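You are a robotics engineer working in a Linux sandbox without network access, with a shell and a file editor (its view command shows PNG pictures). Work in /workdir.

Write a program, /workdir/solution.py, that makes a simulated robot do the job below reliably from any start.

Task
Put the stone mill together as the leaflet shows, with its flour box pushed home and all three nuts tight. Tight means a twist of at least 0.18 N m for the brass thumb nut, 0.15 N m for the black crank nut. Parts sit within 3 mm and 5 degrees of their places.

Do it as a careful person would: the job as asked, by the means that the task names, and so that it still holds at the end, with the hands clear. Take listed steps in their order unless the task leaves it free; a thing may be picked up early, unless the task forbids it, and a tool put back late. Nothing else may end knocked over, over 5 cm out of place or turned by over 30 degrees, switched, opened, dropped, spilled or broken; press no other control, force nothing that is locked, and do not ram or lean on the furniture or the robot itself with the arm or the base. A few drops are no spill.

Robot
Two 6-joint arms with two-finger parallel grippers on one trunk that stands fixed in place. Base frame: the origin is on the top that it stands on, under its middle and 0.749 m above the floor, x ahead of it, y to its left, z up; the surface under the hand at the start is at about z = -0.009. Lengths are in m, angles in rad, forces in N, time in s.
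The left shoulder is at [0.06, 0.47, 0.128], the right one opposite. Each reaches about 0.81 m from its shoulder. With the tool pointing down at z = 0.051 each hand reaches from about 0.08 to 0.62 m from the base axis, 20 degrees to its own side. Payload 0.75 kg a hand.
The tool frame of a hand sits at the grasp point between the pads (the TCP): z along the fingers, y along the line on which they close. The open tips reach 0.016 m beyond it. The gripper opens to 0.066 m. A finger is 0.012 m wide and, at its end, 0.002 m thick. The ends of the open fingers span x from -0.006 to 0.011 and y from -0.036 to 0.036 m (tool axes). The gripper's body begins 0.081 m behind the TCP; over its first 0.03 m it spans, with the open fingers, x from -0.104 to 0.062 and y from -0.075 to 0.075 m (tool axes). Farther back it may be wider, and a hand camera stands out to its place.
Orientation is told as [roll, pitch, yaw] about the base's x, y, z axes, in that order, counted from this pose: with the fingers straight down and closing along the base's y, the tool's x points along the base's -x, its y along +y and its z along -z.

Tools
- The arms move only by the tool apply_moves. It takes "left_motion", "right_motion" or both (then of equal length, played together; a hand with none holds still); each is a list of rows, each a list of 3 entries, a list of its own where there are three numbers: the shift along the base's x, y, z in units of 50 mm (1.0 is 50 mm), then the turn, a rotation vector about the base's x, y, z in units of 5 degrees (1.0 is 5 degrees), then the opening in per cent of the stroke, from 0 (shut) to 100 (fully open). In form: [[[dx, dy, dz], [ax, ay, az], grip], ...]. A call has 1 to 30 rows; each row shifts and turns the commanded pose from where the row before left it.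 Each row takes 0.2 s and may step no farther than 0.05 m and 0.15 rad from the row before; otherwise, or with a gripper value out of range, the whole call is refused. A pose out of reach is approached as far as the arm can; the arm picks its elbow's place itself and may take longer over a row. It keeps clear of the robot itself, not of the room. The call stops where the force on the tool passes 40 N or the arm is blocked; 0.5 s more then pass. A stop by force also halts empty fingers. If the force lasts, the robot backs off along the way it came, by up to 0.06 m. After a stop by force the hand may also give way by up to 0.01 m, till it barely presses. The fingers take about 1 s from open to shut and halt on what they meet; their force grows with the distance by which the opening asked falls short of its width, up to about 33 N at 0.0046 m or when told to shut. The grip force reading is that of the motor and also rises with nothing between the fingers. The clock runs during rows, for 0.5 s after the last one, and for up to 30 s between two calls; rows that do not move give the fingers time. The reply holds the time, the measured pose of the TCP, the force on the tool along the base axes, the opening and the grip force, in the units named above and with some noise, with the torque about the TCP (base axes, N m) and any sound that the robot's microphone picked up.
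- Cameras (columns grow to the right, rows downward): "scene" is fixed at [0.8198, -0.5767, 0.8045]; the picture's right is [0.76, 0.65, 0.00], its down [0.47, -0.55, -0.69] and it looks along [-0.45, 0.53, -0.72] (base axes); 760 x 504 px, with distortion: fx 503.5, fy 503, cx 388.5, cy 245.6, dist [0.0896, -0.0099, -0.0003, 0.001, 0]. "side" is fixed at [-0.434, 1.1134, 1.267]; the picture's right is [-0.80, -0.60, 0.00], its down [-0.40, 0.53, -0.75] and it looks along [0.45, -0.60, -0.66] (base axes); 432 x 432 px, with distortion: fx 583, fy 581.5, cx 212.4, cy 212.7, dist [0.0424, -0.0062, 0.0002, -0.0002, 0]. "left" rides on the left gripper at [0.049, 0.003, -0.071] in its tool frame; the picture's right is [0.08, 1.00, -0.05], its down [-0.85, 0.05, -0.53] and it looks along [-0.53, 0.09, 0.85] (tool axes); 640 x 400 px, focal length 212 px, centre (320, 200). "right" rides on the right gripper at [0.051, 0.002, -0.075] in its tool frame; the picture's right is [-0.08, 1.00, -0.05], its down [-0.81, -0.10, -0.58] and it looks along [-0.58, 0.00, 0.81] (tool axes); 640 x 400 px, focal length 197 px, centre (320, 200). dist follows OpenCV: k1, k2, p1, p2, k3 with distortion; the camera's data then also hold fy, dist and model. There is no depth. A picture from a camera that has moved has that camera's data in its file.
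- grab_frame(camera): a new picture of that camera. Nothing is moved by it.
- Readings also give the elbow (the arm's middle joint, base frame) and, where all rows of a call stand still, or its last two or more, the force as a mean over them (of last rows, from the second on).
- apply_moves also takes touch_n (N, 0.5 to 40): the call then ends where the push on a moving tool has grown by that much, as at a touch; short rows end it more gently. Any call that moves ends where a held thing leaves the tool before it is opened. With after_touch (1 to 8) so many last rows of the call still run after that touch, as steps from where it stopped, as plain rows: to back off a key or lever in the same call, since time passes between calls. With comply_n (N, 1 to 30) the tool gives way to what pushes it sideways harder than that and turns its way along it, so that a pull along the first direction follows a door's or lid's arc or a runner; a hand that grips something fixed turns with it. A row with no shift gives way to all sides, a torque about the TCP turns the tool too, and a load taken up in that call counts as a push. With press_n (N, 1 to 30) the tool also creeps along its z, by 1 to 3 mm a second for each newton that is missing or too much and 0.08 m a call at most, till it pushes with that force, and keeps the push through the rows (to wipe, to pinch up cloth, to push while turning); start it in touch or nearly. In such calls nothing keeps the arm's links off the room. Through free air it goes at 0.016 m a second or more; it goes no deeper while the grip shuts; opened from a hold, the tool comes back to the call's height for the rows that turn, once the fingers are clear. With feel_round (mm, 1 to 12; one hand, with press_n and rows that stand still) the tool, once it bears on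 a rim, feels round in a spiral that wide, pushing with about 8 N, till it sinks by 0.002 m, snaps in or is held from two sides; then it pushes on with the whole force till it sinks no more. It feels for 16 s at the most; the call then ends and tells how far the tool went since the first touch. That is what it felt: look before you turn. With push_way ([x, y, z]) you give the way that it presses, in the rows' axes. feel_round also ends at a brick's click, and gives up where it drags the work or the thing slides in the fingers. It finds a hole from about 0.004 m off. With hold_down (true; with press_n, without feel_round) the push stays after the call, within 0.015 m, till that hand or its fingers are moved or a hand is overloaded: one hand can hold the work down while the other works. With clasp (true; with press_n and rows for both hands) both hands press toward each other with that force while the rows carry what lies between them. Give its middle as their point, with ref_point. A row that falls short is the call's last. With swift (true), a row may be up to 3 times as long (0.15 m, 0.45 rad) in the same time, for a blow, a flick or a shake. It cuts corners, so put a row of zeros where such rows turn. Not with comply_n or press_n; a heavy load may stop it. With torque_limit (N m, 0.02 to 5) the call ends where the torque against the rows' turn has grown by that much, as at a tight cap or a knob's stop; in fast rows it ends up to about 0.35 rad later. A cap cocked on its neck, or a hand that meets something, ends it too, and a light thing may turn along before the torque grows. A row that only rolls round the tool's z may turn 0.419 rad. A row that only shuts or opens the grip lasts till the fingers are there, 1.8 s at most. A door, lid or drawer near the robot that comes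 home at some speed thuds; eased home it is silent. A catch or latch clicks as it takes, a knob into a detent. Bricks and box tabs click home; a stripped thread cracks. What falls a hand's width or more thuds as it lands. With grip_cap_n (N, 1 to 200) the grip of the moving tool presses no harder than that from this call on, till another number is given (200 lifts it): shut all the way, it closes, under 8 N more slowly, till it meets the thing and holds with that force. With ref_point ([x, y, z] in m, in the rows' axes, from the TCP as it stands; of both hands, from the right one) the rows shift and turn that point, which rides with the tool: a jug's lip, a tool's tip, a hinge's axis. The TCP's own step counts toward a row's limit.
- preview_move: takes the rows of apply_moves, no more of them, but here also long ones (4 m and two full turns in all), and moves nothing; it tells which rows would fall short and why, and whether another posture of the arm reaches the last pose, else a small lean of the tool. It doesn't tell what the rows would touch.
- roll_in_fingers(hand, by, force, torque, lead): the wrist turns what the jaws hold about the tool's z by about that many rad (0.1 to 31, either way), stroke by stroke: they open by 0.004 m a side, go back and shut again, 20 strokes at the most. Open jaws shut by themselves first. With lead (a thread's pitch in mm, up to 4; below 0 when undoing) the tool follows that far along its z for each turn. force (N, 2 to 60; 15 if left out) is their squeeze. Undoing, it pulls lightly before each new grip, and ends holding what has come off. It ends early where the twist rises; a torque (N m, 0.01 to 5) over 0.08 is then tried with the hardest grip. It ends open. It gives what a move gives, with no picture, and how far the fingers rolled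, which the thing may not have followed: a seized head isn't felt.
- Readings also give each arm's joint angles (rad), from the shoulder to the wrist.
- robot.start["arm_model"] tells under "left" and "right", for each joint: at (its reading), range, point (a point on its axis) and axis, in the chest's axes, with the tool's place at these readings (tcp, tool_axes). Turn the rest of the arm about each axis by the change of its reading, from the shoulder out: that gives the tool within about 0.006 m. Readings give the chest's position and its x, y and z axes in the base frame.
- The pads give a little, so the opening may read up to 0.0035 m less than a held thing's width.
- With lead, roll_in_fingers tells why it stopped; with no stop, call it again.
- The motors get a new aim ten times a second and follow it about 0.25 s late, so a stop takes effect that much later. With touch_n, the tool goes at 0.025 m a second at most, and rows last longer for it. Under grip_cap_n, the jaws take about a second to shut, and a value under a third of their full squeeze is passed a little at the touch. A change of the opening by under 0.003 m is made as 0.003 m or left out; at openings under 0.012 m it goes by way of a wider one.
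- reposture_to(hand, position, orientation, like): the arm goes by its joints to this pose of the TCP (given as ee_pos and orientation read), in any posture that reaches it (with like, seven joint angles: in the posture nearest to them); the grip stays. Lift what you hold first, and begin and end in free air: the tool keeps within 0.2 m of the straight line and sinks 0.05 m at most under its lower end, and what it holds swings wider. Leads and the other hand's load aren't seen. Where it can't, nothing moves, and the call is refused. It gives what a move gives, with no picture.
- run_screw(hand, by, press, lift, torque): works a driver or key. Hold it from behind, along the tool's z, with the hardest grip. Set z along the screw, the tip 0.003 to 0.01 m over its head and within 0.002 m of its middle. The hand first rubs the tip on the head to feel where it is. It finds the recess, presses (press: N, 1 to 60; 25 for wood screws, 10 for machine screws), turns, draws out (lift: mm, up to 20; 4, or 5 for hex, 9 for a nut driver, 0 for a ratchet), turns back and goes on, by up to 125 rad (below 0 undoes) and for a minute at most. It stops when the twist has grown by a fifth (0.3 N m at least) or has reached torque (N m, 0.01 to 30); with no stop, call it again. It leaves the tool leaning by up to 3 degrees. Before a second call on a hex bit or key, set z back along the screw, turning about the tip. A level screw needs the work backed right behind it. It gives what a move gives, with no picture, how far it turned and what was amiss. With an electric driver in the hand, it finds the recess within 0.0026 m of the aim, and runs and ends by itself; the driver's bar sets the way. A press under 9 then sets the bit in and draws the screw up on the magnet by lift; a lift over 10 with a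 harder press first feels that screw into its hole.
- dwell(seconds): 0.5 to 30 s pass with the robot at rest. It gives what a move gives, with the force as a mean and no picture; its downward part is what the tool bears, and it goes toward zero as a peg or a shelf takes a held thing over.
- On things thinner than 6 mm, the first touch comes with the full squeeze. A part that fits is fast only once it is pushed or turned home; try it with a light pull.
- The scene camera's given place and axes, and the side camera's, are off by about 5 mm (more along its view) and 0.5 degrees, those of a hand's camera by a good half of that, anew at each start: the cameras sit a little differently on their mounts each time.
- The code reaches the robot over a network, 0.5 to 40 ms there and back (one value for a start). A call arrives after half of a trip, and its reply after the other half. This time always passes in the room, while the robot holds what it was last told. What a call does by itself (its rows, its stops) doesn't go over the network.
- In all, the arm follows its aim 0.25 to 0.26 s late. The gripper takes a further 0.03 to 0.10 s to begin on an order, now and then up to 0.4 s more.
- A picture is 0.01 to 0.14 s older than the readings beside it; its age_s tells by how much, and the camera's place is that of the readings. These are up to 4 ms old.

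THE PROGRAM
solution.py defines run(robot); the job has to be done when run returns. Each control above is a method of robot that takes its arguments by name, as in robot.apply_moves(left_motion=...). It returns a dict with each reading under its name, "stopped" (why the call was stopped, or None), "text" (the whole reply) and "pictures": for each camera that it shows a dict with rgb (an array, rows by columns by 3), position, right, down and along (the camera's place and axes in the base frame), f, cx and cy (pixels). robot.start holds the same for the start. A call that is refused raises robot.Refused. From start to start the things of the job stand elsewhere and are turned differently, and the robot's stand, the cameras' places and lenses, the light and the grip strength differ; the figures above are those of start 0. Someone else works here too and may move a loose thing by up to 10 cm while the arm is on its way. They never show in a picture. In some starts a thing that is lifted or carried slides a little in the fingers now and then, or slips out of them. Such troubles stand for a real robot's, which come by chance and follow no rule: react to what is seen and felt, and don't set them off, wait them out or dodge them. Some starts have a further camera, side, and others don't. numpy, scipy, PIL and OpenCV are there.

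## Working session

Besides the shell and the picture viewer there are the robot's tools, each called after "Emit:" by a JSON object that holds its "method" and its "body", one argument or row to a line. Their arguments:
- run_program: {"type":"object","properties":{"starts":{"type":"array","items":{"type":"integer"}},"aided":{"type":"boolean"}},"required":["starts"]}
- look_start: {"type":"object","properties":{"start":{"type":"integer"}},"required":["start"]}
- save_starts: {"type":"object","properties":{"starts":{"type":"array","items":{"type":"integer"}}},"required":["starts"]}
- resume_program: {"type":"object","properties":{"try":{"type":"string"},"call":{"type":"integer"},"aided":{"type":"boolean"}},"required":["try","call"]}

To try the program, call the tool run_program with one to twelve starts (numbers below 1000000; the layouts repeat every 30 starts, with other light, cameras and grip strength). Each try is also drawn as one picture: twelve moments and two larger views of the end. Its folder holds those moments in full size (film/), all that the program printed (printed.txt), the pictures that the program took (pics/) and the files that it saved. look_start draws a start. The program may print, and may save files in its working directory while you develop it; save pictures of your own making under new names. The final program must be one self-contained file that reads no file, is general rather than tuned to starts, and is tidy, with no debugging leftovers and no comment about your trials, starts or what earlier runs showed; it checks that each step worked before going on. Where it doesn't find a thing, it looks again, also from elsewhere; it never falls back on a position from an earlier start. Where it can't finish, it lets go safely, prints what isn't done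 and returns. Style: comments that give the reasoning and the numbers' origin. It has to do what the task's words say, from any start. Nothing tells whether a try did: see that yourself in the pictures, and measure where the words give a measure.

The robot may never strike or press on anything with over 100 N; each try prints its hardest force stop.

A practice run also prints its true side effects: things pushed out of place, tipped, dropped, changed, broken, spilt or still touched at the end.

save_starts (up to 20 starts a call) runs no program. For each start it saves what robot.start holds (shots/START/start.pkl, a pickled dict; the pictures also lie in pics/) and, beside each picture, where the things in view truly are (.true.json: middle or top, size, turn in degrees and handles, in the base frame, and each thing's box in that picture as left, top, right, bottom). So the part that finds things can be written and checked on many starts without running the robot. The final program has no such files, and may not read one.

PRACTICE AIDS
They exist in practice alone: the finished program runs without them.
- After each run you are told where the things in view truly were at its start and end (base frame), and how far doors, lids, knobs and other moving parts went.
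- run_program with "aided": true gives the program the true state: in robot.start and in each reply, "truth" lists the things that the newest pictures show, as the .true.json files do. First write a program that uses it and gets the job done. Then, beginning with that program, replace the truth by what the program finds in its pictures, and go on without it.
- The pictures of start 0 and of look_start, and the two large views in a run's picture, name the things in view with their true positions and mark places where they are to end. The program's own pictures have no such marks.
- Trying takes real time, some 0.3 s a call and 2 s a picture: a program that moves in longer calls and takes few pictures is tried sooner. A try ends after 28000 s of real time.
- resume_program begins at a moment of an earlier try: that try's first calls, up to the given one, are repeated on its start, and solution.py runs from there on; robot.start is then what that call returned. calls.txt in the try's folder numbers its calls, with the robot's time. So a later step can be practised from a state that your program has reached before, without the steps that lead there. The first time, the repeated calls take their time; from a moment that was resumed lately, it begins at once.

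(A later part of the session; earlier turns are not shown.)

```bash
cd /workdir && sed -n '/\[175 /,/\[420 /p' runs/031_start247/out.log | grep -v "settle" | cut -c1-200 | head -90; ls runs/031_start247/ov | head -40; cat dev/mont.py
```

```text
[175 492s] REACH box left cost 2.8 tilt 10 w 11 [ 64.03 319.88  -8.64] -> [252.75  22.25  -1.62]
[180 499s]   spot box sup 0.75 n 598 [-0.7  0.6 -1.2  0.2  0.1  1.4] z -1.2 
[182 501s]   spot box sup 0.71 n 598 [-0.3 -0.1  0.5  0.3  0.1 -0. ] z -0.7 
[188 507s]   hold sup 0.76 n 409 [ 1.9  0.7  1.1 -0.4  2.7 -0. ] w 11.0
[192 517s]   anchor [ 0.4  1.2  0.  -0.  -0.2 -0.1]
[192 517s]   hold sup 0.82 n 409 [-0.   0.3  0.9 -0.3  0.1 -0. ] w 11.0
[194 519s]   anchor [-0.3 -0.2 -0.3  0.2 -0.   0.1]
[194 519s]   hold sup 0.81 n 410 [ 0.   0.1  0.3 -0.1  0.   0. ] w 11.0
[197 524s]     to [-144.4    8.3] err [-0.1 -0.8  0.3 -0.1 -0.2  0.1] F [-2.  8.  1.] push 0
[198 526s]     to [-138.8    8.3] err [-4.1 -0.9 -0.9 -0.2  0.1 -0.1] F [-6. 12.  0.] push 0
[199 527s]     to [-138.8    8.3] err [-4.3 -0.7 -0.8 -0.2  0.3 -0.2] F [-8.  6.  1.] push 3
[200 528s]     to [-140.3    8.3] err [-2.6 -0.3 -0.7 -0.1  0.3 -0.3] F [-10.   8.   3.] push 6
[201 529s]     to [-143.1    8.3] err [-0.3 -0.9  1.2  0.2  0.  -0.1] F [-2.  6. -3.] 
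[201 529s]  SLIDE False [-143.4   -0.9    9.6    0.2   -0.    -0.1]
[203 530s]   anchor [ 0.1 -0.1  0.1  0.1 -0.1  0.2]
[203 530s]   hold sup 0.81 n 413 [-0.1  0.   0.4  0.  -0.   0. ] w 11.0
[205 534s]     to [-143.7    8.3] err [-0.3  0.4  0.1 -0.  -0.1 -0.2] F [  4. -21.  -2.] push 0
[206 536s]     to [-138.3    8.3] err [-4.5 -0.3 -0.1 -0.2  0.3 -0.4] F [-6. 13.  1.] push 0
[207 537s]     to [-139.     8.3] err [-4.  -0.2  0.   0.1  0.3 -0.2] F [-10.  18.  -0.] push 3
[208 538s]     to [-140.1    8.3] err [-2.9 -1.1 -0.1 -0.   0.2  0.2] F [-11.   5.   2.] push 6
[209 539s]     to [-140.3    8.3] err [-2.8 -1.1 -0.3 -0.1  0.2  0.1] F [ -8. -11.   2.] push 9
[210 540s]     to [-140.3    8.3] err [-2.8 -1.  -0.4 -0.1  0.2 -0. ] F [-12.  -9.  -2.] push 12
[211 541s]     to [-143.2    8.3] err [-0.1  1.3 -0.8 -0.2 -0.2  0.2] F [  5. -21.  -2.] 
[211 541s]  SLIDE False [-143.2    2.6    7.5   -0.2   -0.2    0.2]
[213 542s]   anchor [ 0.2 -0.2 -0.1 -0.  -0.  -0.1]
[213 542s]   hold sup 0.81 n 413 [-0.   0.   0.1 -0.1  0.   0.2] w 11.0
[217 548s]     to [-143.4    8.3] err [-0.6  0.6  0.1  0.1  0.  -0.1] F [-4. 17. -2.] push 0
[218 550s]     to [-138.7    8.3] err [-4.1  0.6  0.3 -0.   0.2 -0.2] F [-8. 20. -2.] push 0
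[219 551s]     to [-138.7    8.3] err [-4.1  0.3  0.3  0.3  0.4 -0.1] F [-12.  22.   1.] push 3
[220 552s]     to [-140.     8.3] err [-2.9 -0.9 -0.1 -0.   0.4 -0.2] F [-9.  4.  1.] push 6
[221 554s]     to [-140.     8.3] err [-2.9 -0.9 -0.3 -0.   0.2 -0.1] F [ -8. -14.   2.] push 9
[222 555s]     to [-140.1    8.3] err [-2.7 -0.8 -0.3 -0.   0.2 -0.1] F [-12.  -4.  -1.] push 12
[223 556s]     to [-139.9    8.3] err [-2.9 -0.8 -0.3 -0.   0.2 -0.1] F [-17.  -4.  -3.] push 15
[224 557s]     to [-140.     8.3] err [-2.8 -0.7 -0.3 -0.   0.2 -0.2] F [-21.   2.  -5.] push 18
[225 558s]     to [-143.     8.3] err [ 0.1 -0.7 -0.6  0.  -0.1  0.1] F [  5. -19.  -2.] 
[225 558s]  SLIDE False [-142.9   -2.     7.6    0.    -0.1    0.1]
[227 559s]   anchor [-0.2  0.3  0.2 -0.1  0.1 -0. ]
[227 559s]   hold sup 0.82 n 412 [ 0.  -0.  -0.1  0.  -0.  -0.1] w 11.0
[231 563s]     to [-143.9    8.3] err [-0.3 -1.5  1.9 -0.4 -0.1 -0.1] F [-5. 18. -3.] push 0
[232 565s]     to [-138.8    8.3] err [-4.2 -1.7  1.7 -0.5  0.2 -0.2] F [-5.  9.  3.] push 0
[233 567s]     to [-139.3    8.3] err [-3.6 -1.9  1.6 -0.4  0.2 -0.1] F [-10.  11.   1.] push 3
[234 568s]     to [-140.     8.3] err [-2.9 -1.8  1.6 -0.4  0.2 -0.1] F [-13.  18.   0.] push 6
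[235 569s]     to [-140.2    8.3] err [-2.8 -1.7  1.5 -0.4  0.2 -0.1] F [-11.  -1.   2.] push 9
[236 571s]     to [-140.2    8.3] err [-2.7 -1.7  1.6 -0.4  0.2 -0.1] F [-17.   5.   4.] push 12
[237 572s]     to [-140.2    8.3] err [-2.7 -1.6  1.6 -0.4  0.2 -0.1] F [-21.  10.   3.] push 15
[238 573s]     to [-140.1    8.3] err [-2.8 -1.6  1.6 -0.4  0.2 -0.1] F [-24.   9.   4.] push 18
[239 575s]     to [-140.2    8.3] err [-2.6 -1.4  1.3 -0.2  0.1 -0.1] F [-31.  24.  -0.] push 21
[240 576s]     to [-139.9    8.3] err [-3.  -1.8  0.9 -0.2  0.1 -0.1] F [-27.   0.   6.] push 24
[241 577s]     to [-143.1    8.3] err [ 0.2 -0.3 -2.4  0.  -0.2 -0. ] F [  4. -20.   0.] 
[241 577s]  SLIDE False [-142.9   -0.3    5.7   -0.    -0.2   -0. ]
[243 578s]   anchor [ 0.2 -0.2 -0.2  0.  -0.  -0. ]
[243 578s]   hold sup 0.81 n 413 [ 0.1 -0.  -0.2 -0.   0.  -0.1] w 11.0
[247 584s]     to [-143.4    8.3] err [-1.3 -0.7  0.6 -0.3  0.  -0.2] F [-2.  6. -1.] push 0
[248 585s]     to [-140.3    8.3] err [-2.3 -0.8 -0.1 -0.1  0.1 -0.3] F [-6. 18. -1.] push 0
[249 587s]     to [-137.8    8.3] err [-4.8 -0.9 -0.1 -0.1  0.2 -0.4] F [-8. 14. -1.] push 0
[250 588s]     to [-139.9    8.3] err [-2.8 -0.6  0.1  0.   0.3 -0.4] F [-10.  18.  -1.] push 3
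[251 589s]     to [-139.7    8.3] err [-3.1 -1.1  0.1 -0.1  0.3 -0.1] F [-7. -7.  2.] push 6
[252 590s]     to [-140.     8.3] err [-2.7 -0.8 -1.1 -0.2  0.2 -0.1] F [ -7. -17.   0.] push 9
[253 592s]     to [-139.7    8.3] err [-2.9 -0.7 -1.1 -0.2  0.2 -0.2] F [-16.   6.  -6.] push 12
[254 593s]     to [-139.7    8.3] err [-2.8 -0.4  0.1  0.1  0.2 -0.4] F [-22.  14.  -2.] push 15
[255 594s]     to [-139.5    8.3] err [-3.1 -1.6  0.1 -0.3  0.1  0. ] F [-23.   6.   1.] push 18
[256 595s]     to [-139.9    8.3] err [-2.7 -1.5  0.1 -0.3  0.1  0. ] F [-29.  15.  -2.] push 21
[257 596s]     to [-139.9    8.3] err [-2.7 -1.4  0.1 -0.3  0.1 -0.3] F [-29.  10.  -0.] push 24
[258 598s]     to [-139.6    8.3] err [-2.8 -1.9  0.  -0.4  0.  -0.2] F [-32.   9.   0.] push 27
[259 598s]    STOP apply_moves stopped in row 1 (left hand): the force on the tool passed its limit at 40 N (the readings are from after the stop); the commanded pose is now the measured one
[260 600s]     to [-139.8    8.3] err [-2.8 -2.2 -0.4 -0.2  0.  -0.5] F [  4. -14.   3.] push 30
[262 602s]     to [-143.     8.3] err [-0.3 -0.1  0.4 -0.1  0.1  0.2] F [  4. -21.  -2.] 
[262 602s]  SLIDE False [-143.3    2.3    8.7   -0.1    0.1    0.2]
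[264 602s]   anchor [-0.2  0.2 -0.  -0.  -0.  -0. ]
[264 602s]   hold sup 0.81 n 413 [-0.  -0.   0.4  0.1 -0.   0. ] w 11.0
[266 607s]     to [-143.     8.3] err [-0.2  0.1  0.3  0.  -0.1 -0.1] F [-4. 16.  0.] push 0
[267 609s]     to [-137.6    8.3] err [-5.3 -1.3 -0.   0.2  0.4 -0.3] F [-8. 18. -0.] push 0
[268 610s]     to [-140.     8.3] err [-2.9 -1.1 -0.  -0.2  0.3 -0.3] F [  0. -23.  -4.] push 3
[269 611s]     to [-140.     8.3] err [-2.9 -1.  -0.1 -0.2  0.3 -0.3] F [-9.  2. -3.] push 6
[270 612s]     to [-140.1    8.3] err [-2.5 -0.9  0.  -0.2  0.3 -0.3] F [-11.   1.   2.] push 9
[271 614s]     to [-139.5    8.3] err [-3.1 -1.   0.2 -0.2  0.3 -0.3] F [-20.  17.  -1.] push 12
[272 615s]     to [-139.7    8.3] err [-2.8 -0.9 -0.  -0.2  0.3 -0.3] F [-25.  24.   1.] push 15
[273 616s]     to [-139.6    8.3] err [-3.  -0.8 -0.1  0.   0.3 -0.4] F [-27.  22.  -0.] push 18
[274 617s]     to [-139.7    8.3] err [-2.9 -0.9  0.1  0.   0.3 -0.4] F [-24.  -2.   0.] push 21
[275 618s]     to [-139.7    8.3] err [-2.7 -0.8  0.   0.   0.2 -0.4] F [-26.  -4.  -3.] push 24
[276 620s]     to [-139.3    8.3] err [-2.9 -0.8  0.1  0.   0.1 -0.4] F [-29.  -0.  -5.] push 27
[277 621s]     to [-139.4    8.3] err [-2.6 -1.6  0.4  0.  -0.6 -0.5] F [-30.  -5.  -6.] push 30
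[278 622s]     to [-142.5    8.3] err [-0.  -2.   0.4 -0.6 -0.2 -0. ] F [  6. -22.  -2.] 
[278 622s]  SLIDE False [-142.7   -4.5    8.7   -0.6   -0.2   -0. ]
[280 623s]   anchor [ 0.  -0.5  0.1  0.   0.   0. ]
[280 623s]   hold sup 0.81 n 413 [-0.1  0.   1.   0.2  0.   0.4] w 11.0
[285 629s]     to [-143.4    8.3] err [ 0.   0.5  0.1  0.1  0.1 -0. ] F [-1. -2.  3.] push 0
[286 631s]     to [-137.2    8.3] err [-5.3 -1.6  1.  -0.2  0.1  0. ] F [-8. 16. -0.] push 0
[287 632s]     to [-139.7    8.3] err [-3.2 -1.8  1.3 -0.4  0.3 -0.2] F [-11.  16.  -1.] push 3
[288 633s]     to [-140.1    8.3] err [-2.8 -1.7  1.1 -0.4  0.3 -0.2] F [-9.  2.  3.] push 6
0160spot.jpg
0162spot.jpg
0168hold.jpg
0171hold.jpg
0180spot.jpg
0182spot.jpg
0188hold.jpg
0192hold.jpg
0194hold.jpg
0203hold.jpg
0213hold.jpg
0227hold.jpg
0243hold.jpg
0264hold.jpg
0280hold.jpg
0306hold.jpg
0314spot.jpg
0316spot.jpg
0346spot.jpg
0348spot.jpg
0354hold.jpg
0358hold.jpg
0360hold.jpg
0370hold.jpg
0381hold.jpg
0394hold.jpg
0422spot.jpg
0427spot.jpg
0429spot.jpg
0461spot.jpg
0466spot.jpg
0468spot.jpg
0499spot.jpg
0504spot.jpg
0506spot.jpg
0538spot.jpg
0543spot.jpg
0545spot.jpg
0576spot.jpg
0581spot.jpg
import sys
from PIL import Image,ImageDraw
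def mont(files,out,cols=3,scale=1,rot=False,crop=None):
    ims=[Image.open(f).convert('RGB') if isinstance(f,str) else Image.fromarray(f) for f in files]
    if crop: ims=[i.crop(crop) for i in ims]
    if rot: ims=[i.rotate(180) for i in ims]
    ims=[i.resize((int(i.width*scale),int(i.height*scale)),Image.LANCZOS) for i in ims]
    w=max(i.width for i in ims);h=max(i.height for i in ims)
    W=Image.new('RGB',(w*cols,h*((len(ims)+cols-1)//cols)))
    d=ImageDraw.Draw(W)
    for k,i in enumerate(ims):
        W.paste(i,((k%cols)*w,(k//cols)*h))
        d.text(((k%cols)*w+3,(k//cols)*h+3),files[k].split('/')[-1] if isinstance(files[k],str) else str(k),fill=(0,255,255))
    W.save(out)
if __name__=='__main__':
    import argparse
    a=argparse.ArgumentParser();a.add_argument('files',nargs='+');a.add_argument('-o',default='/workdir/view/a.png');a.add_argument('-c',type=int,default=3);a.add_argument('-s',type=float,default=1);a.add_argument('-r',action='store_true');a.add_argument('-k',type=int,nargs=4)
    a=a.parse_args();mont(a.files,a.o,a.c,a.s,a.r,a.k)
```

```bash
cd /workdir && python dev/mont.py runs/031_start247/ov/{0194,0213,0360,0394}hold.jpg -c 2 -s 1.5; sed -n '/\[354 /,/\[420 /p' runs/031_start247/out.log | grep -v "settle" | cut -c1-200 | head -90
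```

```text
[354 731s]   hold sup 0.74 n 429 [ 0.4  0.2 -0.6  0.3  0.  -0. ] w 11.0
[358 742s]   anchor [-0.3  1.6 -0.1  0.1 -0.2 -0.1]
[358 742s]   hold sup 0.74 n 426 [-0.   0.7  1.4 -0.6  0.1 -0. ] w 11.0
[360 745s]   anchor [ 0.2 -0.4  0.1  0.   0.   0.2]
[360 745s]   hold sup 0.74 n 434 [-0.   0.2  0.5 -0.2  0.  -0. ] w 11.0
[363 750s]     to [-143.4    8.3] err [ 0.2 -1.4  1.8 -0.5 -0.   0.1] F [-4. 11. -2.] push 0
[364 752s]     to [-137.2    8.3] err [-3.5 -1.1 -0.   0.3  0.3 -0.3] F [-8. 17. -0.] push 0
[365 754s]     to [-135.6    8.3] err [-5.3 -0.5 -1.2  0.3  0.3 -0.4] F [  2. -18.  -2.] push 0
[366 755s]     to [-138.2    8.3] err [-2.5  0.3 -1.2  0.2  0.1 -0.5] F [  1. -20.  -3.] push 3
[367 756s]     to [-137.3    8.3] err [-3.3  0.3 -1.1  0.2  0.1 -0.5] F [-7. -3. -7.] push 6
[368 757s]     to [-140.8    8.3] err [ 0.  -0.8 -0.  -0.1  0.1 -0.3] F [ 1. -4. -7.] 
[368 757s]  SLIDE False [-140.8   -0.8    8.3   -0.1    0.1   -0.3]
[370 758s]   anchor [ 0.2 -0.2 -0.1  0.1 -0.   0.1]
[370 758s]   hold sup 0.71 n 434 [-0.1  0.   0.6  0.2  0.   0.4] w 11.0
[372 763s]     to [-143.3    8.3] err [-0.1  0.7 -0.1  0.  -0.1  0.2] F [-2.  4. -0.] push 0
[373 764s]     to [-137.6    8.3] err [-3.1 -0.3 -0.5  0.1  0.2  0.3] F [-7. 14.  0.] push 0
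[374 766s]     to [-135.2    8.3] err [-5.3 -0.8 -0.3  0.1  0.4  0.4] F [-8. 18. -1.] push 0
[375 767s]     to [-137.5    8.3] err [-2.9 -0.9 -0.2  0.1  0.4  0.3] F [-3. -6. -2.] push 3
[376 768s]     to [-137.5    8.3] err [-2.7 -1.5 -0.2 -0.1  0.3  0.4] F [ -5. -10.  -5.] push 6
[377 770s]     to [-137.1    8.3] err [-2.8 -2.  -0.1 -0.3  0.2  0.6] F [ -8. -15.  -5.] push 9
[378 771s]     to [-136.9    8.3] err [-2.7 -2.1  1.  -0.4  0.2  0.6] F [ -8. -22.  -6.] push 12
[379 772s]     to [-139.9    8.3] err [-1.1  0.7 -0.4  0.3 -0.1  0. ] F [  5. -15.  -4.] 
[379 772s]  SLIDE False [-141.     2.1    7.8    0.3   -0.1    0. ]
[381 773s]   anchor [ 0.   0.2 -0.1 -0.1  0.1 -0. ]
[381 773s]   hold sup 0.73 n 434 [ 0.  -0.1  0.1  0.2 -0.2 -0.9] w 11.0
[383 777s]     to [-142.7    8.3] err [-0.2  0.1  0.3  0.3 -0.  -0. ] F [-4. 16. -1.] push 0
[384 779s]     to [-137.2    8.3] err [-3.3 -1.9 -0.3 -0.1  0.2 -0.4] F [-5.  8.  1.] push 0
[385 780s]     to [-135.7    8.3] err [-4.5 -0.8 -0.1  0.2  0.2 -0.4] F [-3.  1. -1.] push 0
[386 782s]     to [-137.1    8.3] err [-3.  -0.6 -0.5  0.   0.1 -0.6] F [  0. -18.  -3.] push 3
[387 783s]     to [-137.1    8.3] err [-2.7 -0.5 -0.4  0.1  0.1 -0.5] F [ -5. -10.  -5.] push 6
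[388 784s]     to [-136.8    8.3] err [-3.1 -0.8  0.4  0.   0.2 -0.3] F [ -9. -13.  -4.] push 9
[389 786s]     to [-137.     8.3] err [-2.7 -0.7  0.3  0.1  0.1 -0.4] F [-10. -14.  -3.] push 12
[390 787s]     to [-136.8    8.3] err [-2.9 -0.6  0.3  0.   0.1 -0.5] F [-11. -18.  -3.] push 15
[391 788s]     to [-136.9    8.3] err [-2.6 -0.4  0.3  0.   0.1 -0.5] F [-21.   6.  -7.] push 18
[392 789s]     to [-139.7    8.3] err [-0.8  1.3 -0.  -0.2 -0.1  0.2] F [  5. -14.  -5.] 
[392 789s]  SLIDE False [-140.4    0.2    8.3   -0.2   -0.1    0.2]
[394 790s]   anchor [-0.  -0.4  0.1  0.1 -0.1  0. ]
[394 790s]   hold sup 0.75 n 427 [ 0.  -1.2 -2.   1.2 -0.1  1.2] w 11.0
[396 794s]     to [-144.1    8.3] err [ 0.6  0.7 -1.5 -0.  -0.   0.1] F [-4.  8. -1.] push 0
[397 796s]     to [-136.8    8.3] err [-2.6  0.2  0.5  0.1  0.3 -0.1] F [-7. 19. -3.] push 0
[398 797s]     to [-134.5    8.3] err [-4.5 -1.2  0.5  0.   0.5  0.2] F [-7.  8.  3.] push 0
[399 798s]     to [-136.     8.3] err [-3.1 -1.1 -0.4 -0.   0.5 -0.1] F [ -2. -12.  -1.] push 3
[400 800s]     to [-136.3    8.3] err [-2.9 -0.8 -0.2 -0.   0.5  0.2] F [ -4. -13.  -5.] push 6
[401 801s]     to [-136.3    8.3] err [-2.4 -1.3  0.6 -0.5  0.3  0.2] F [ -6. -19.  -2.] push 9
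[402 802s]     to [-135.4    8.3] err [ 0.4 -1.2  1.9 -0.4 -0.   0.3] F [-17.  18.  -2.] push 12
[403 803s]     to [-135.     8.3] err [-0.  -1.4  1.9 -0.4  0.1  0.2] F [-2.  7. -2.] 
[403 803s]  SLIDE True [-135.1   -1.5   10.3   -0.3    0.1    0.2]
[404 804s]     to [-132.     8.3] err [-2.8 -1.1  1.9 -0.2  0.1  0.1] F [-6. 11.  0.] push 0
[405 806s]     to [-132.     8.3] err [-2.8 -0.9  1.8  0.   0.2  0.1] F [-10.  16.   1.] push 3
[406 807s]     to [-132.     8.3] err [-2.6 -0.9  0.3 -0.1  0.1  0.1] F [-7. -5.  7.] push 6
[407 808s]     to [-131.5    8.3] err [-2.9 -0.9  0.2 -0.1  0.1 -0.1] F [-15.  17.  -0.] push 9
[408 810s]     to [-131.3    8.3] err [ 1.5 -1.3  0.6 -0.4  0.1  0.4] F [-17.  20.  -2.] push 12
[409 812s]     to [-122.     8.3] err [ 1.5 -1.4  1.1 -0.5  0.   0.6] F [-18.  20.  -1.] push 12
[410 814s]     to [-110.5    8.3] err [-1.5 -0.9  1.2 -0.   0.1 -0.1] F [-18.  19.  -0.] push 10
[411 817s]     to [-102.2    8.3] err [-2.6 -0.8  1.3 -0.3 -0.   0.2] F [-18.  18.   0.] push 10
[412 819s]     to [-95.    8.3] err [-2.9 -0.9  1.  -0.1  0.   0.1] F [-18.  19.  -2.] push 10
[413 821s]     to [-93.5   8.3] err [-2.2 -0.7  1.4  0.1  0.   0.1] F [-18.  13.   1.] push 10
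[414 822s]     to [-93.5   8.3] err [-1.1 -0.9  0.7 -0.1 -0.2  0.3] F [-15.   8.   2.] push 10
[415 823s]     to [-94.8   8.3] err [-0.1 -0.9  0.3 -0.2  0.1  0.2] F [ 3. -9.  4.] 
[415 823s]  SLIDE True [-95.   -1.    8.6  -0.2   0.2   0.2]
[417 825s] REACH box left cost 2.5 tilt 18 w 16 [245.79  20.8   -0.61] -> [288.22  24.9   -1.62]
[422 833s]   spot box sup 0.82 n 301 [  85.4    6.5   -0.2   -0.6   -0.7 -179.4] z 7.9 
[422 833s] PRINT At the box: the box lies otherwise than planned.
[422 833s] REACH box left cost 3.9 tilt 0 w 4 [331.14  27.29  -0.77] -> [105.56 219.99  -8.64]
[427 844s]   spot box sup 0.72 n 276 [ 0.6  0.2 -0.2 -0.1 -0.1 -0.1] z 7.6 
[429 846s]   spot box sup 0.71 n 293 [-0.1 -0.2 -0.1 -0.1 -0.1  0. ] z 7.5 
[436 853s] PRINT At the box: the box isn't where it was.
[455 878s] TRACKED box [302.85  24.89   0.  ] box [272.94  22.01  10.08] [([0.274, 0.02, 0.017], -85.0, 4, [-0.006, 0.04])]
[455 878s] REACH box left cost 2.5 tilt 18 w 16 [244.34  17.99  -8.64] -> [288.22  24.9   -1.62]
[461 897s]   spot box sup 0.81 n 313 [ 85.4   9.4   5.7   0.3   0.2 177.7] z 5.7 
[461 897s] PRINT At the box: the box lies otherwise than planned.
[461 897s] REACH box left cost 3.9 tilt 0 w 4 [329.71  27.36  -2.93] -> [105.56 219.99  -8.64]
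[466 908s]   spot box sup 0.72 n 272 [ 0.3  0.1 -1.1  0.  -0.1  0. ] z 4.6 
[468 910s]   spot box sup 0.68 n 285 [-0.2 -0.  -0.3  0.  -0.1  0.1] z 4.3 
[474 917s] PRINT At the box: the box isn't where it was.
[493 942s] TRACKED box [301.13  24.6    0.  ] box [272.94  22.01  10.08] [([0.274, 0.02, 0.017], -85.0, 4, [-0.006, 0.04])]
[493 942s] REACH box left cost 2.5 tilt 18 w 16 [244.34  17.99  -8.64] -> [288.22  24.9   -1.62]
[499 960s]   spot box sup 0.84 n 315 [ 85.5   9.2   5.6   0.1   0.1 177.7] z 5.6 
[499 960s] PRINT At the box: the box lies otherwise than planned.
[499 960s] REACH box left cost 3.9 tilt 0 w 4 [329.81  27.19  -3.02] -> [105.56 219.99  -8.64]
[504 971s]   spot box sup 0.74 n 273 [ 0.2  0.4 -1.1  0.  -0.1  0.1] z 4.6 
[506 973s]   spot box sup 0.69 n 284 [ 0.3 -0.2  0.1  0.  -0.1 -0.2] z 4.7 
[513 980s] PRINT At the box: the box isn't where it was.
[532 1009s] TRACKED box [301.53  24.65   0.  ] box [272.94  22.01  10.08] [([0.274, 0.02, 0.017], -85.0, 4, [-0.006, 0.04])]
[532 1009s] REACH box left cost 2.5 tilt 18 w 16 [244.34  17.99  -8.64] -> [288.22  24.9   -1.62]
[538 1026s]   spot box sup 0.80 n 314 [ 85.7   9.5   5.2   0.3   0.1 177.9] z 5.2 
[538 1026s] PRINT At the box: the box lies otherwise than planned.
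[538 1026s] REACH box left cost 3.9 tilt 0 w 4 [330.    27.5   -3.45] -> [105.56 219.99  -8.64]
[543 1037s]   spot box sup 0.74 n 270 [ 0.1  0.5 -0.7  0.  -0.1  0.1] z 4.5 
[545 1039s]   spot box sup 0.69 n 286 [ 0.2 -0.6 -0.1  0.  -0.1 -0.2] z 4.5 
```

View /workdir/view/a.png

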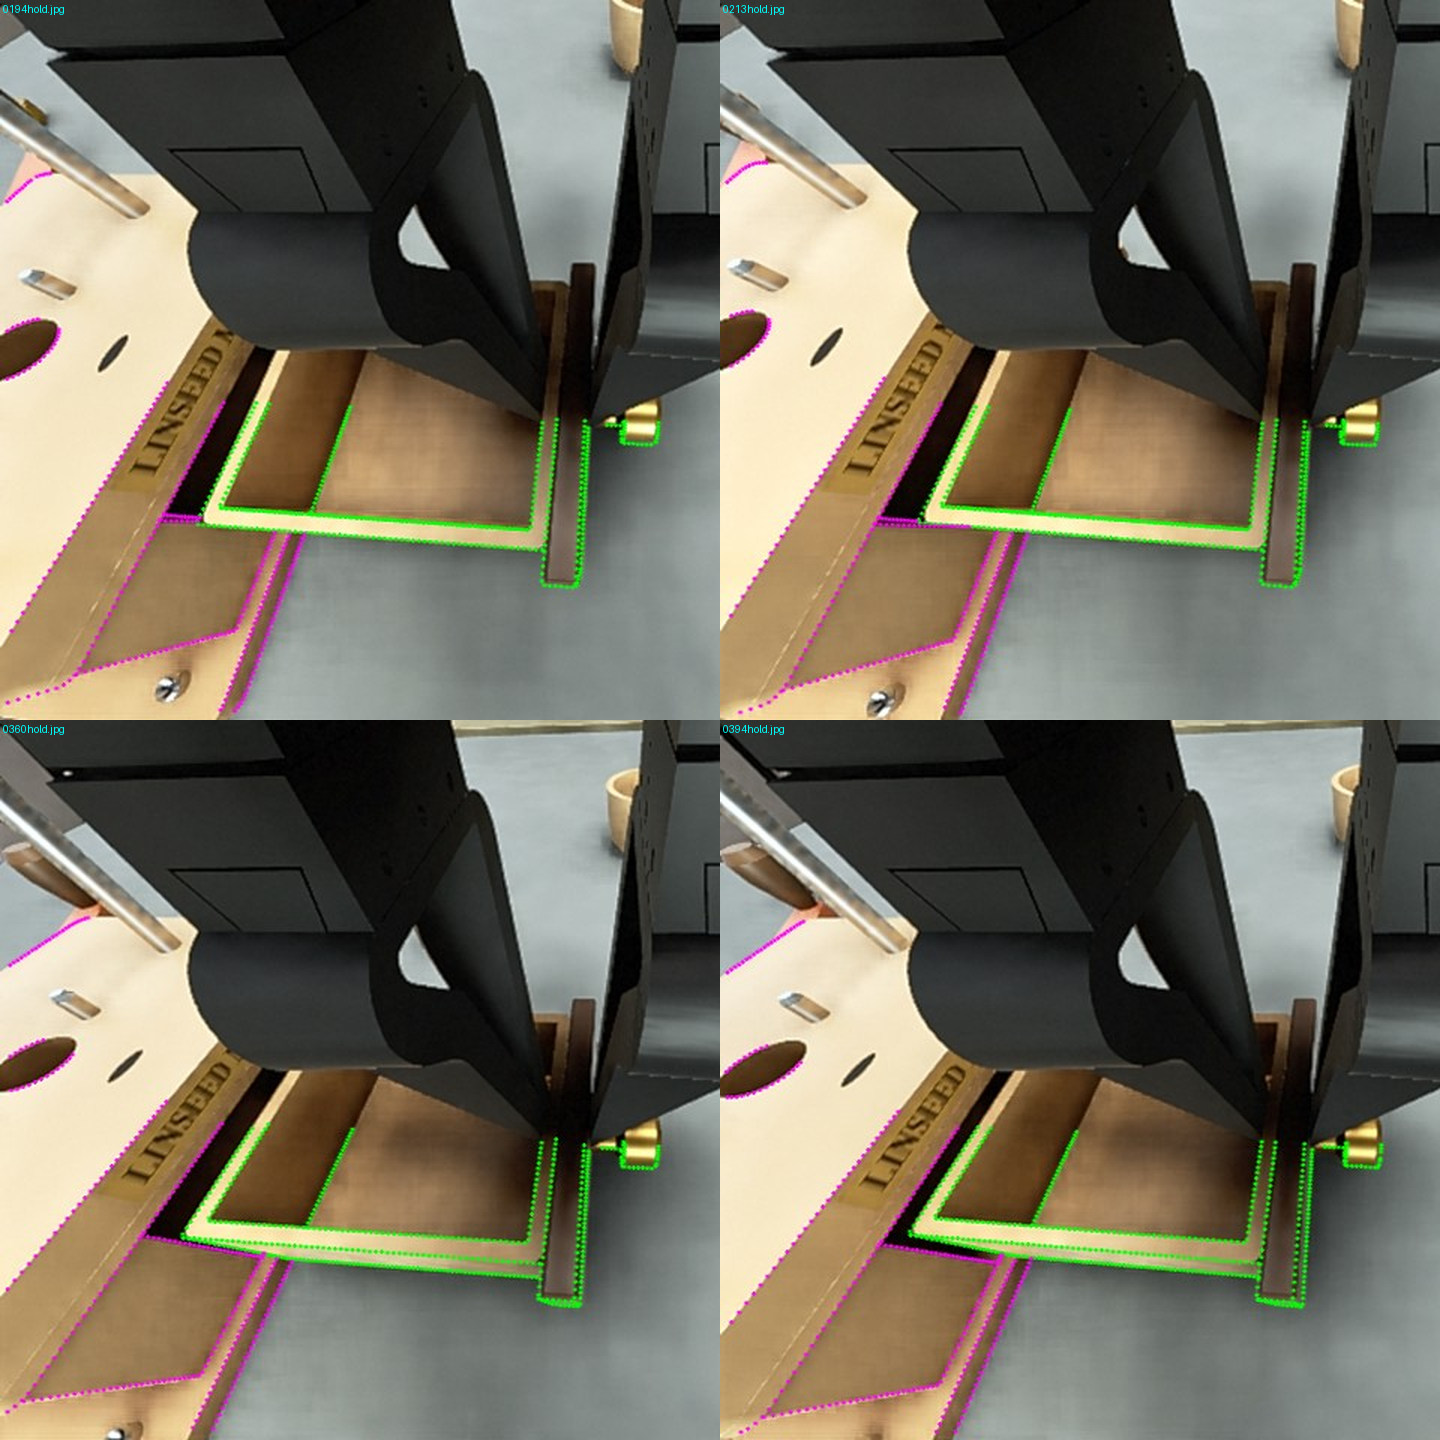

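```bash
cd /workdir && ls -d runs/0{28,29,30,31}_* | wc -l; for r in runs/0{27,28,29,30,31}_*; do echo -n "$r: "; grep "SLIDE" $r/out.log 2>/dev/null | head -12 | awk '{gsub(/\[/," "); printf "%s(%s) ", substr($4,1,1), $5}'; echo; done | cut -c1-170
```

```text
40
runs/027_start151: T(-133.9) T(-91.3) F(-49.5) 
runs/027_start152: F(-141.1) T(-135.5) T(-94.1) T(-43.7) 
runs/027_start153: T(-135.) T(-89.2) T(-45.7) 
runs/027_start155: T(-134.6) T(-92.2) F(-47.3) T(-46.) T(-45.9) 
runs/027_start156: T(-136.5) T(-93.3) T(-43.1) F(-48.9) T(-45.4) 
runs/027_start157: F(-141.) T(-136.2) T(-89.3) T(-45.1) T(-45.7) T(-43.9) 
runs/027_start158: F(-139.6) T(-140.) T(-94.6) T(-44.7) T(-44.4) 
runs/027_start160: T(-134.8) T(-91.7) T(-45.3) 
runs/027_start161: T(-134.4) T(-95.3) T(-46.3) T(-45.5) T(-46.2) 
runs/027_start163: T(-136.3) T(-93.8) F(-51.) T(-46.2) 
runs/027_start167: T(-135.3) T(-92.7) T(-45.1) T(-45.3) T(-46.6) 
runs/027_start170: T(-135.6) T(-92.1) T(-43.7) 
runs/028_start0: 
runs/028_start2: 
runs/028_start31: 
runs/028_start33: 
runs/029_start180: T(-134.6) T(-91.8) F(-40.8) 
runs/029_start181: T(-134.7) T(-94.6) F(-41.4) 
runs/029_start182: F(-140.6) T(-134.6) T(-93.7) F(-41.1) 
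runs/029_start183: F(-146.9) F(-132.2) T(-133.5) T(-88.7) F(-42.3) 
runs/029_start185: T(-134.) T(-90.1) F(-42.6) 
runs/029_start188: T(-134.) T(-94.6) F(-43.1) F(-41.9) 
runs/029_start190: T(-134.1) T(-94.9) F(-42.5) 
runs/029_start193: T(-135.) T(-92.4) F(-41.2) 
runs/029_start197: T(-132.9) T(-95.1) F(-43.2) 
runs/029_start199: T(-133.4) T(-92.5) F(-44.9) 
runs/029_start200: T(-134.9) F(-115.4) F(-43.9) F(-44.3) F(-44.3) F(-43.2) 
runs/029_start203: F(-139.8) T(-136.2) T(-94.5) F(-43.3) 
runs/030_start214: T(-135.) T(-92.2) F(-42.8) 
runs/030_start216: 
runs/030_start217: F(-140.6) F(-139.8) F(-140.8) T(-136.9) T(-89.9) F(-42.9) F(-42.9) 
runs/030_start219: T(-134.6) T(-95.6) F(-46.2) 
runs/030_start221: F(-141.3) T(-134.6) T(-83.9) F(-41.6) 
runs/030_start222: T(-134.5) T(-93.5) F(-45.3) 
runs/030_start224: F(-141.) T(-135.1) T(-92.6) F(-43.7) 
runs/030_start225: T(-134.8) T(-94.3) F(-40.8) 
runs/030_start226: T(-135.7) T(-95.4) F(-43.2) F(-40.4) 
runs/030_start228: T(-135.5) T(-94.3) F(-43.8) 
runs/030_start231: T(-134.9) T(-95.) F(-43.8) 
runs/030_start232: F(-139.9) T(-135.1) T(-92.5) F(-45.2) 
runs/031_start240: T(-135.5) T(-94.3) F(-49.7) 
runs/031_start244: T(-134.6) T(-94.4) 
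runs/031_start246: 
runs/031_start247: F(-143.4) F(-143.2) F(-142.9) F(-142.9) F(-143.3) F(-142.7) F(-143.3) F(-140.8) F(-141.) F(-140.4) T(-135.1) T(-95.) 
runs/031_start251: T(-134.6) T(-94.4) F(-49.5) 
runs/031_start252: T(-135.2) T(-93.4) 
runs/031_start254: 
runs/031_start255: F(-140.5) T(-135.) T(-92.2) 
runs/031_start258: 
runs/031_start259: T(-133.9) T(-91.4) F(-43.3) F(-40.6) 
runs/031_start261: F(-141.3) T(-135.1) T(-93.4) 
runs/031_start262: F(-141.1) T(-135.8) T(-93.7) F(-40.8) 
```

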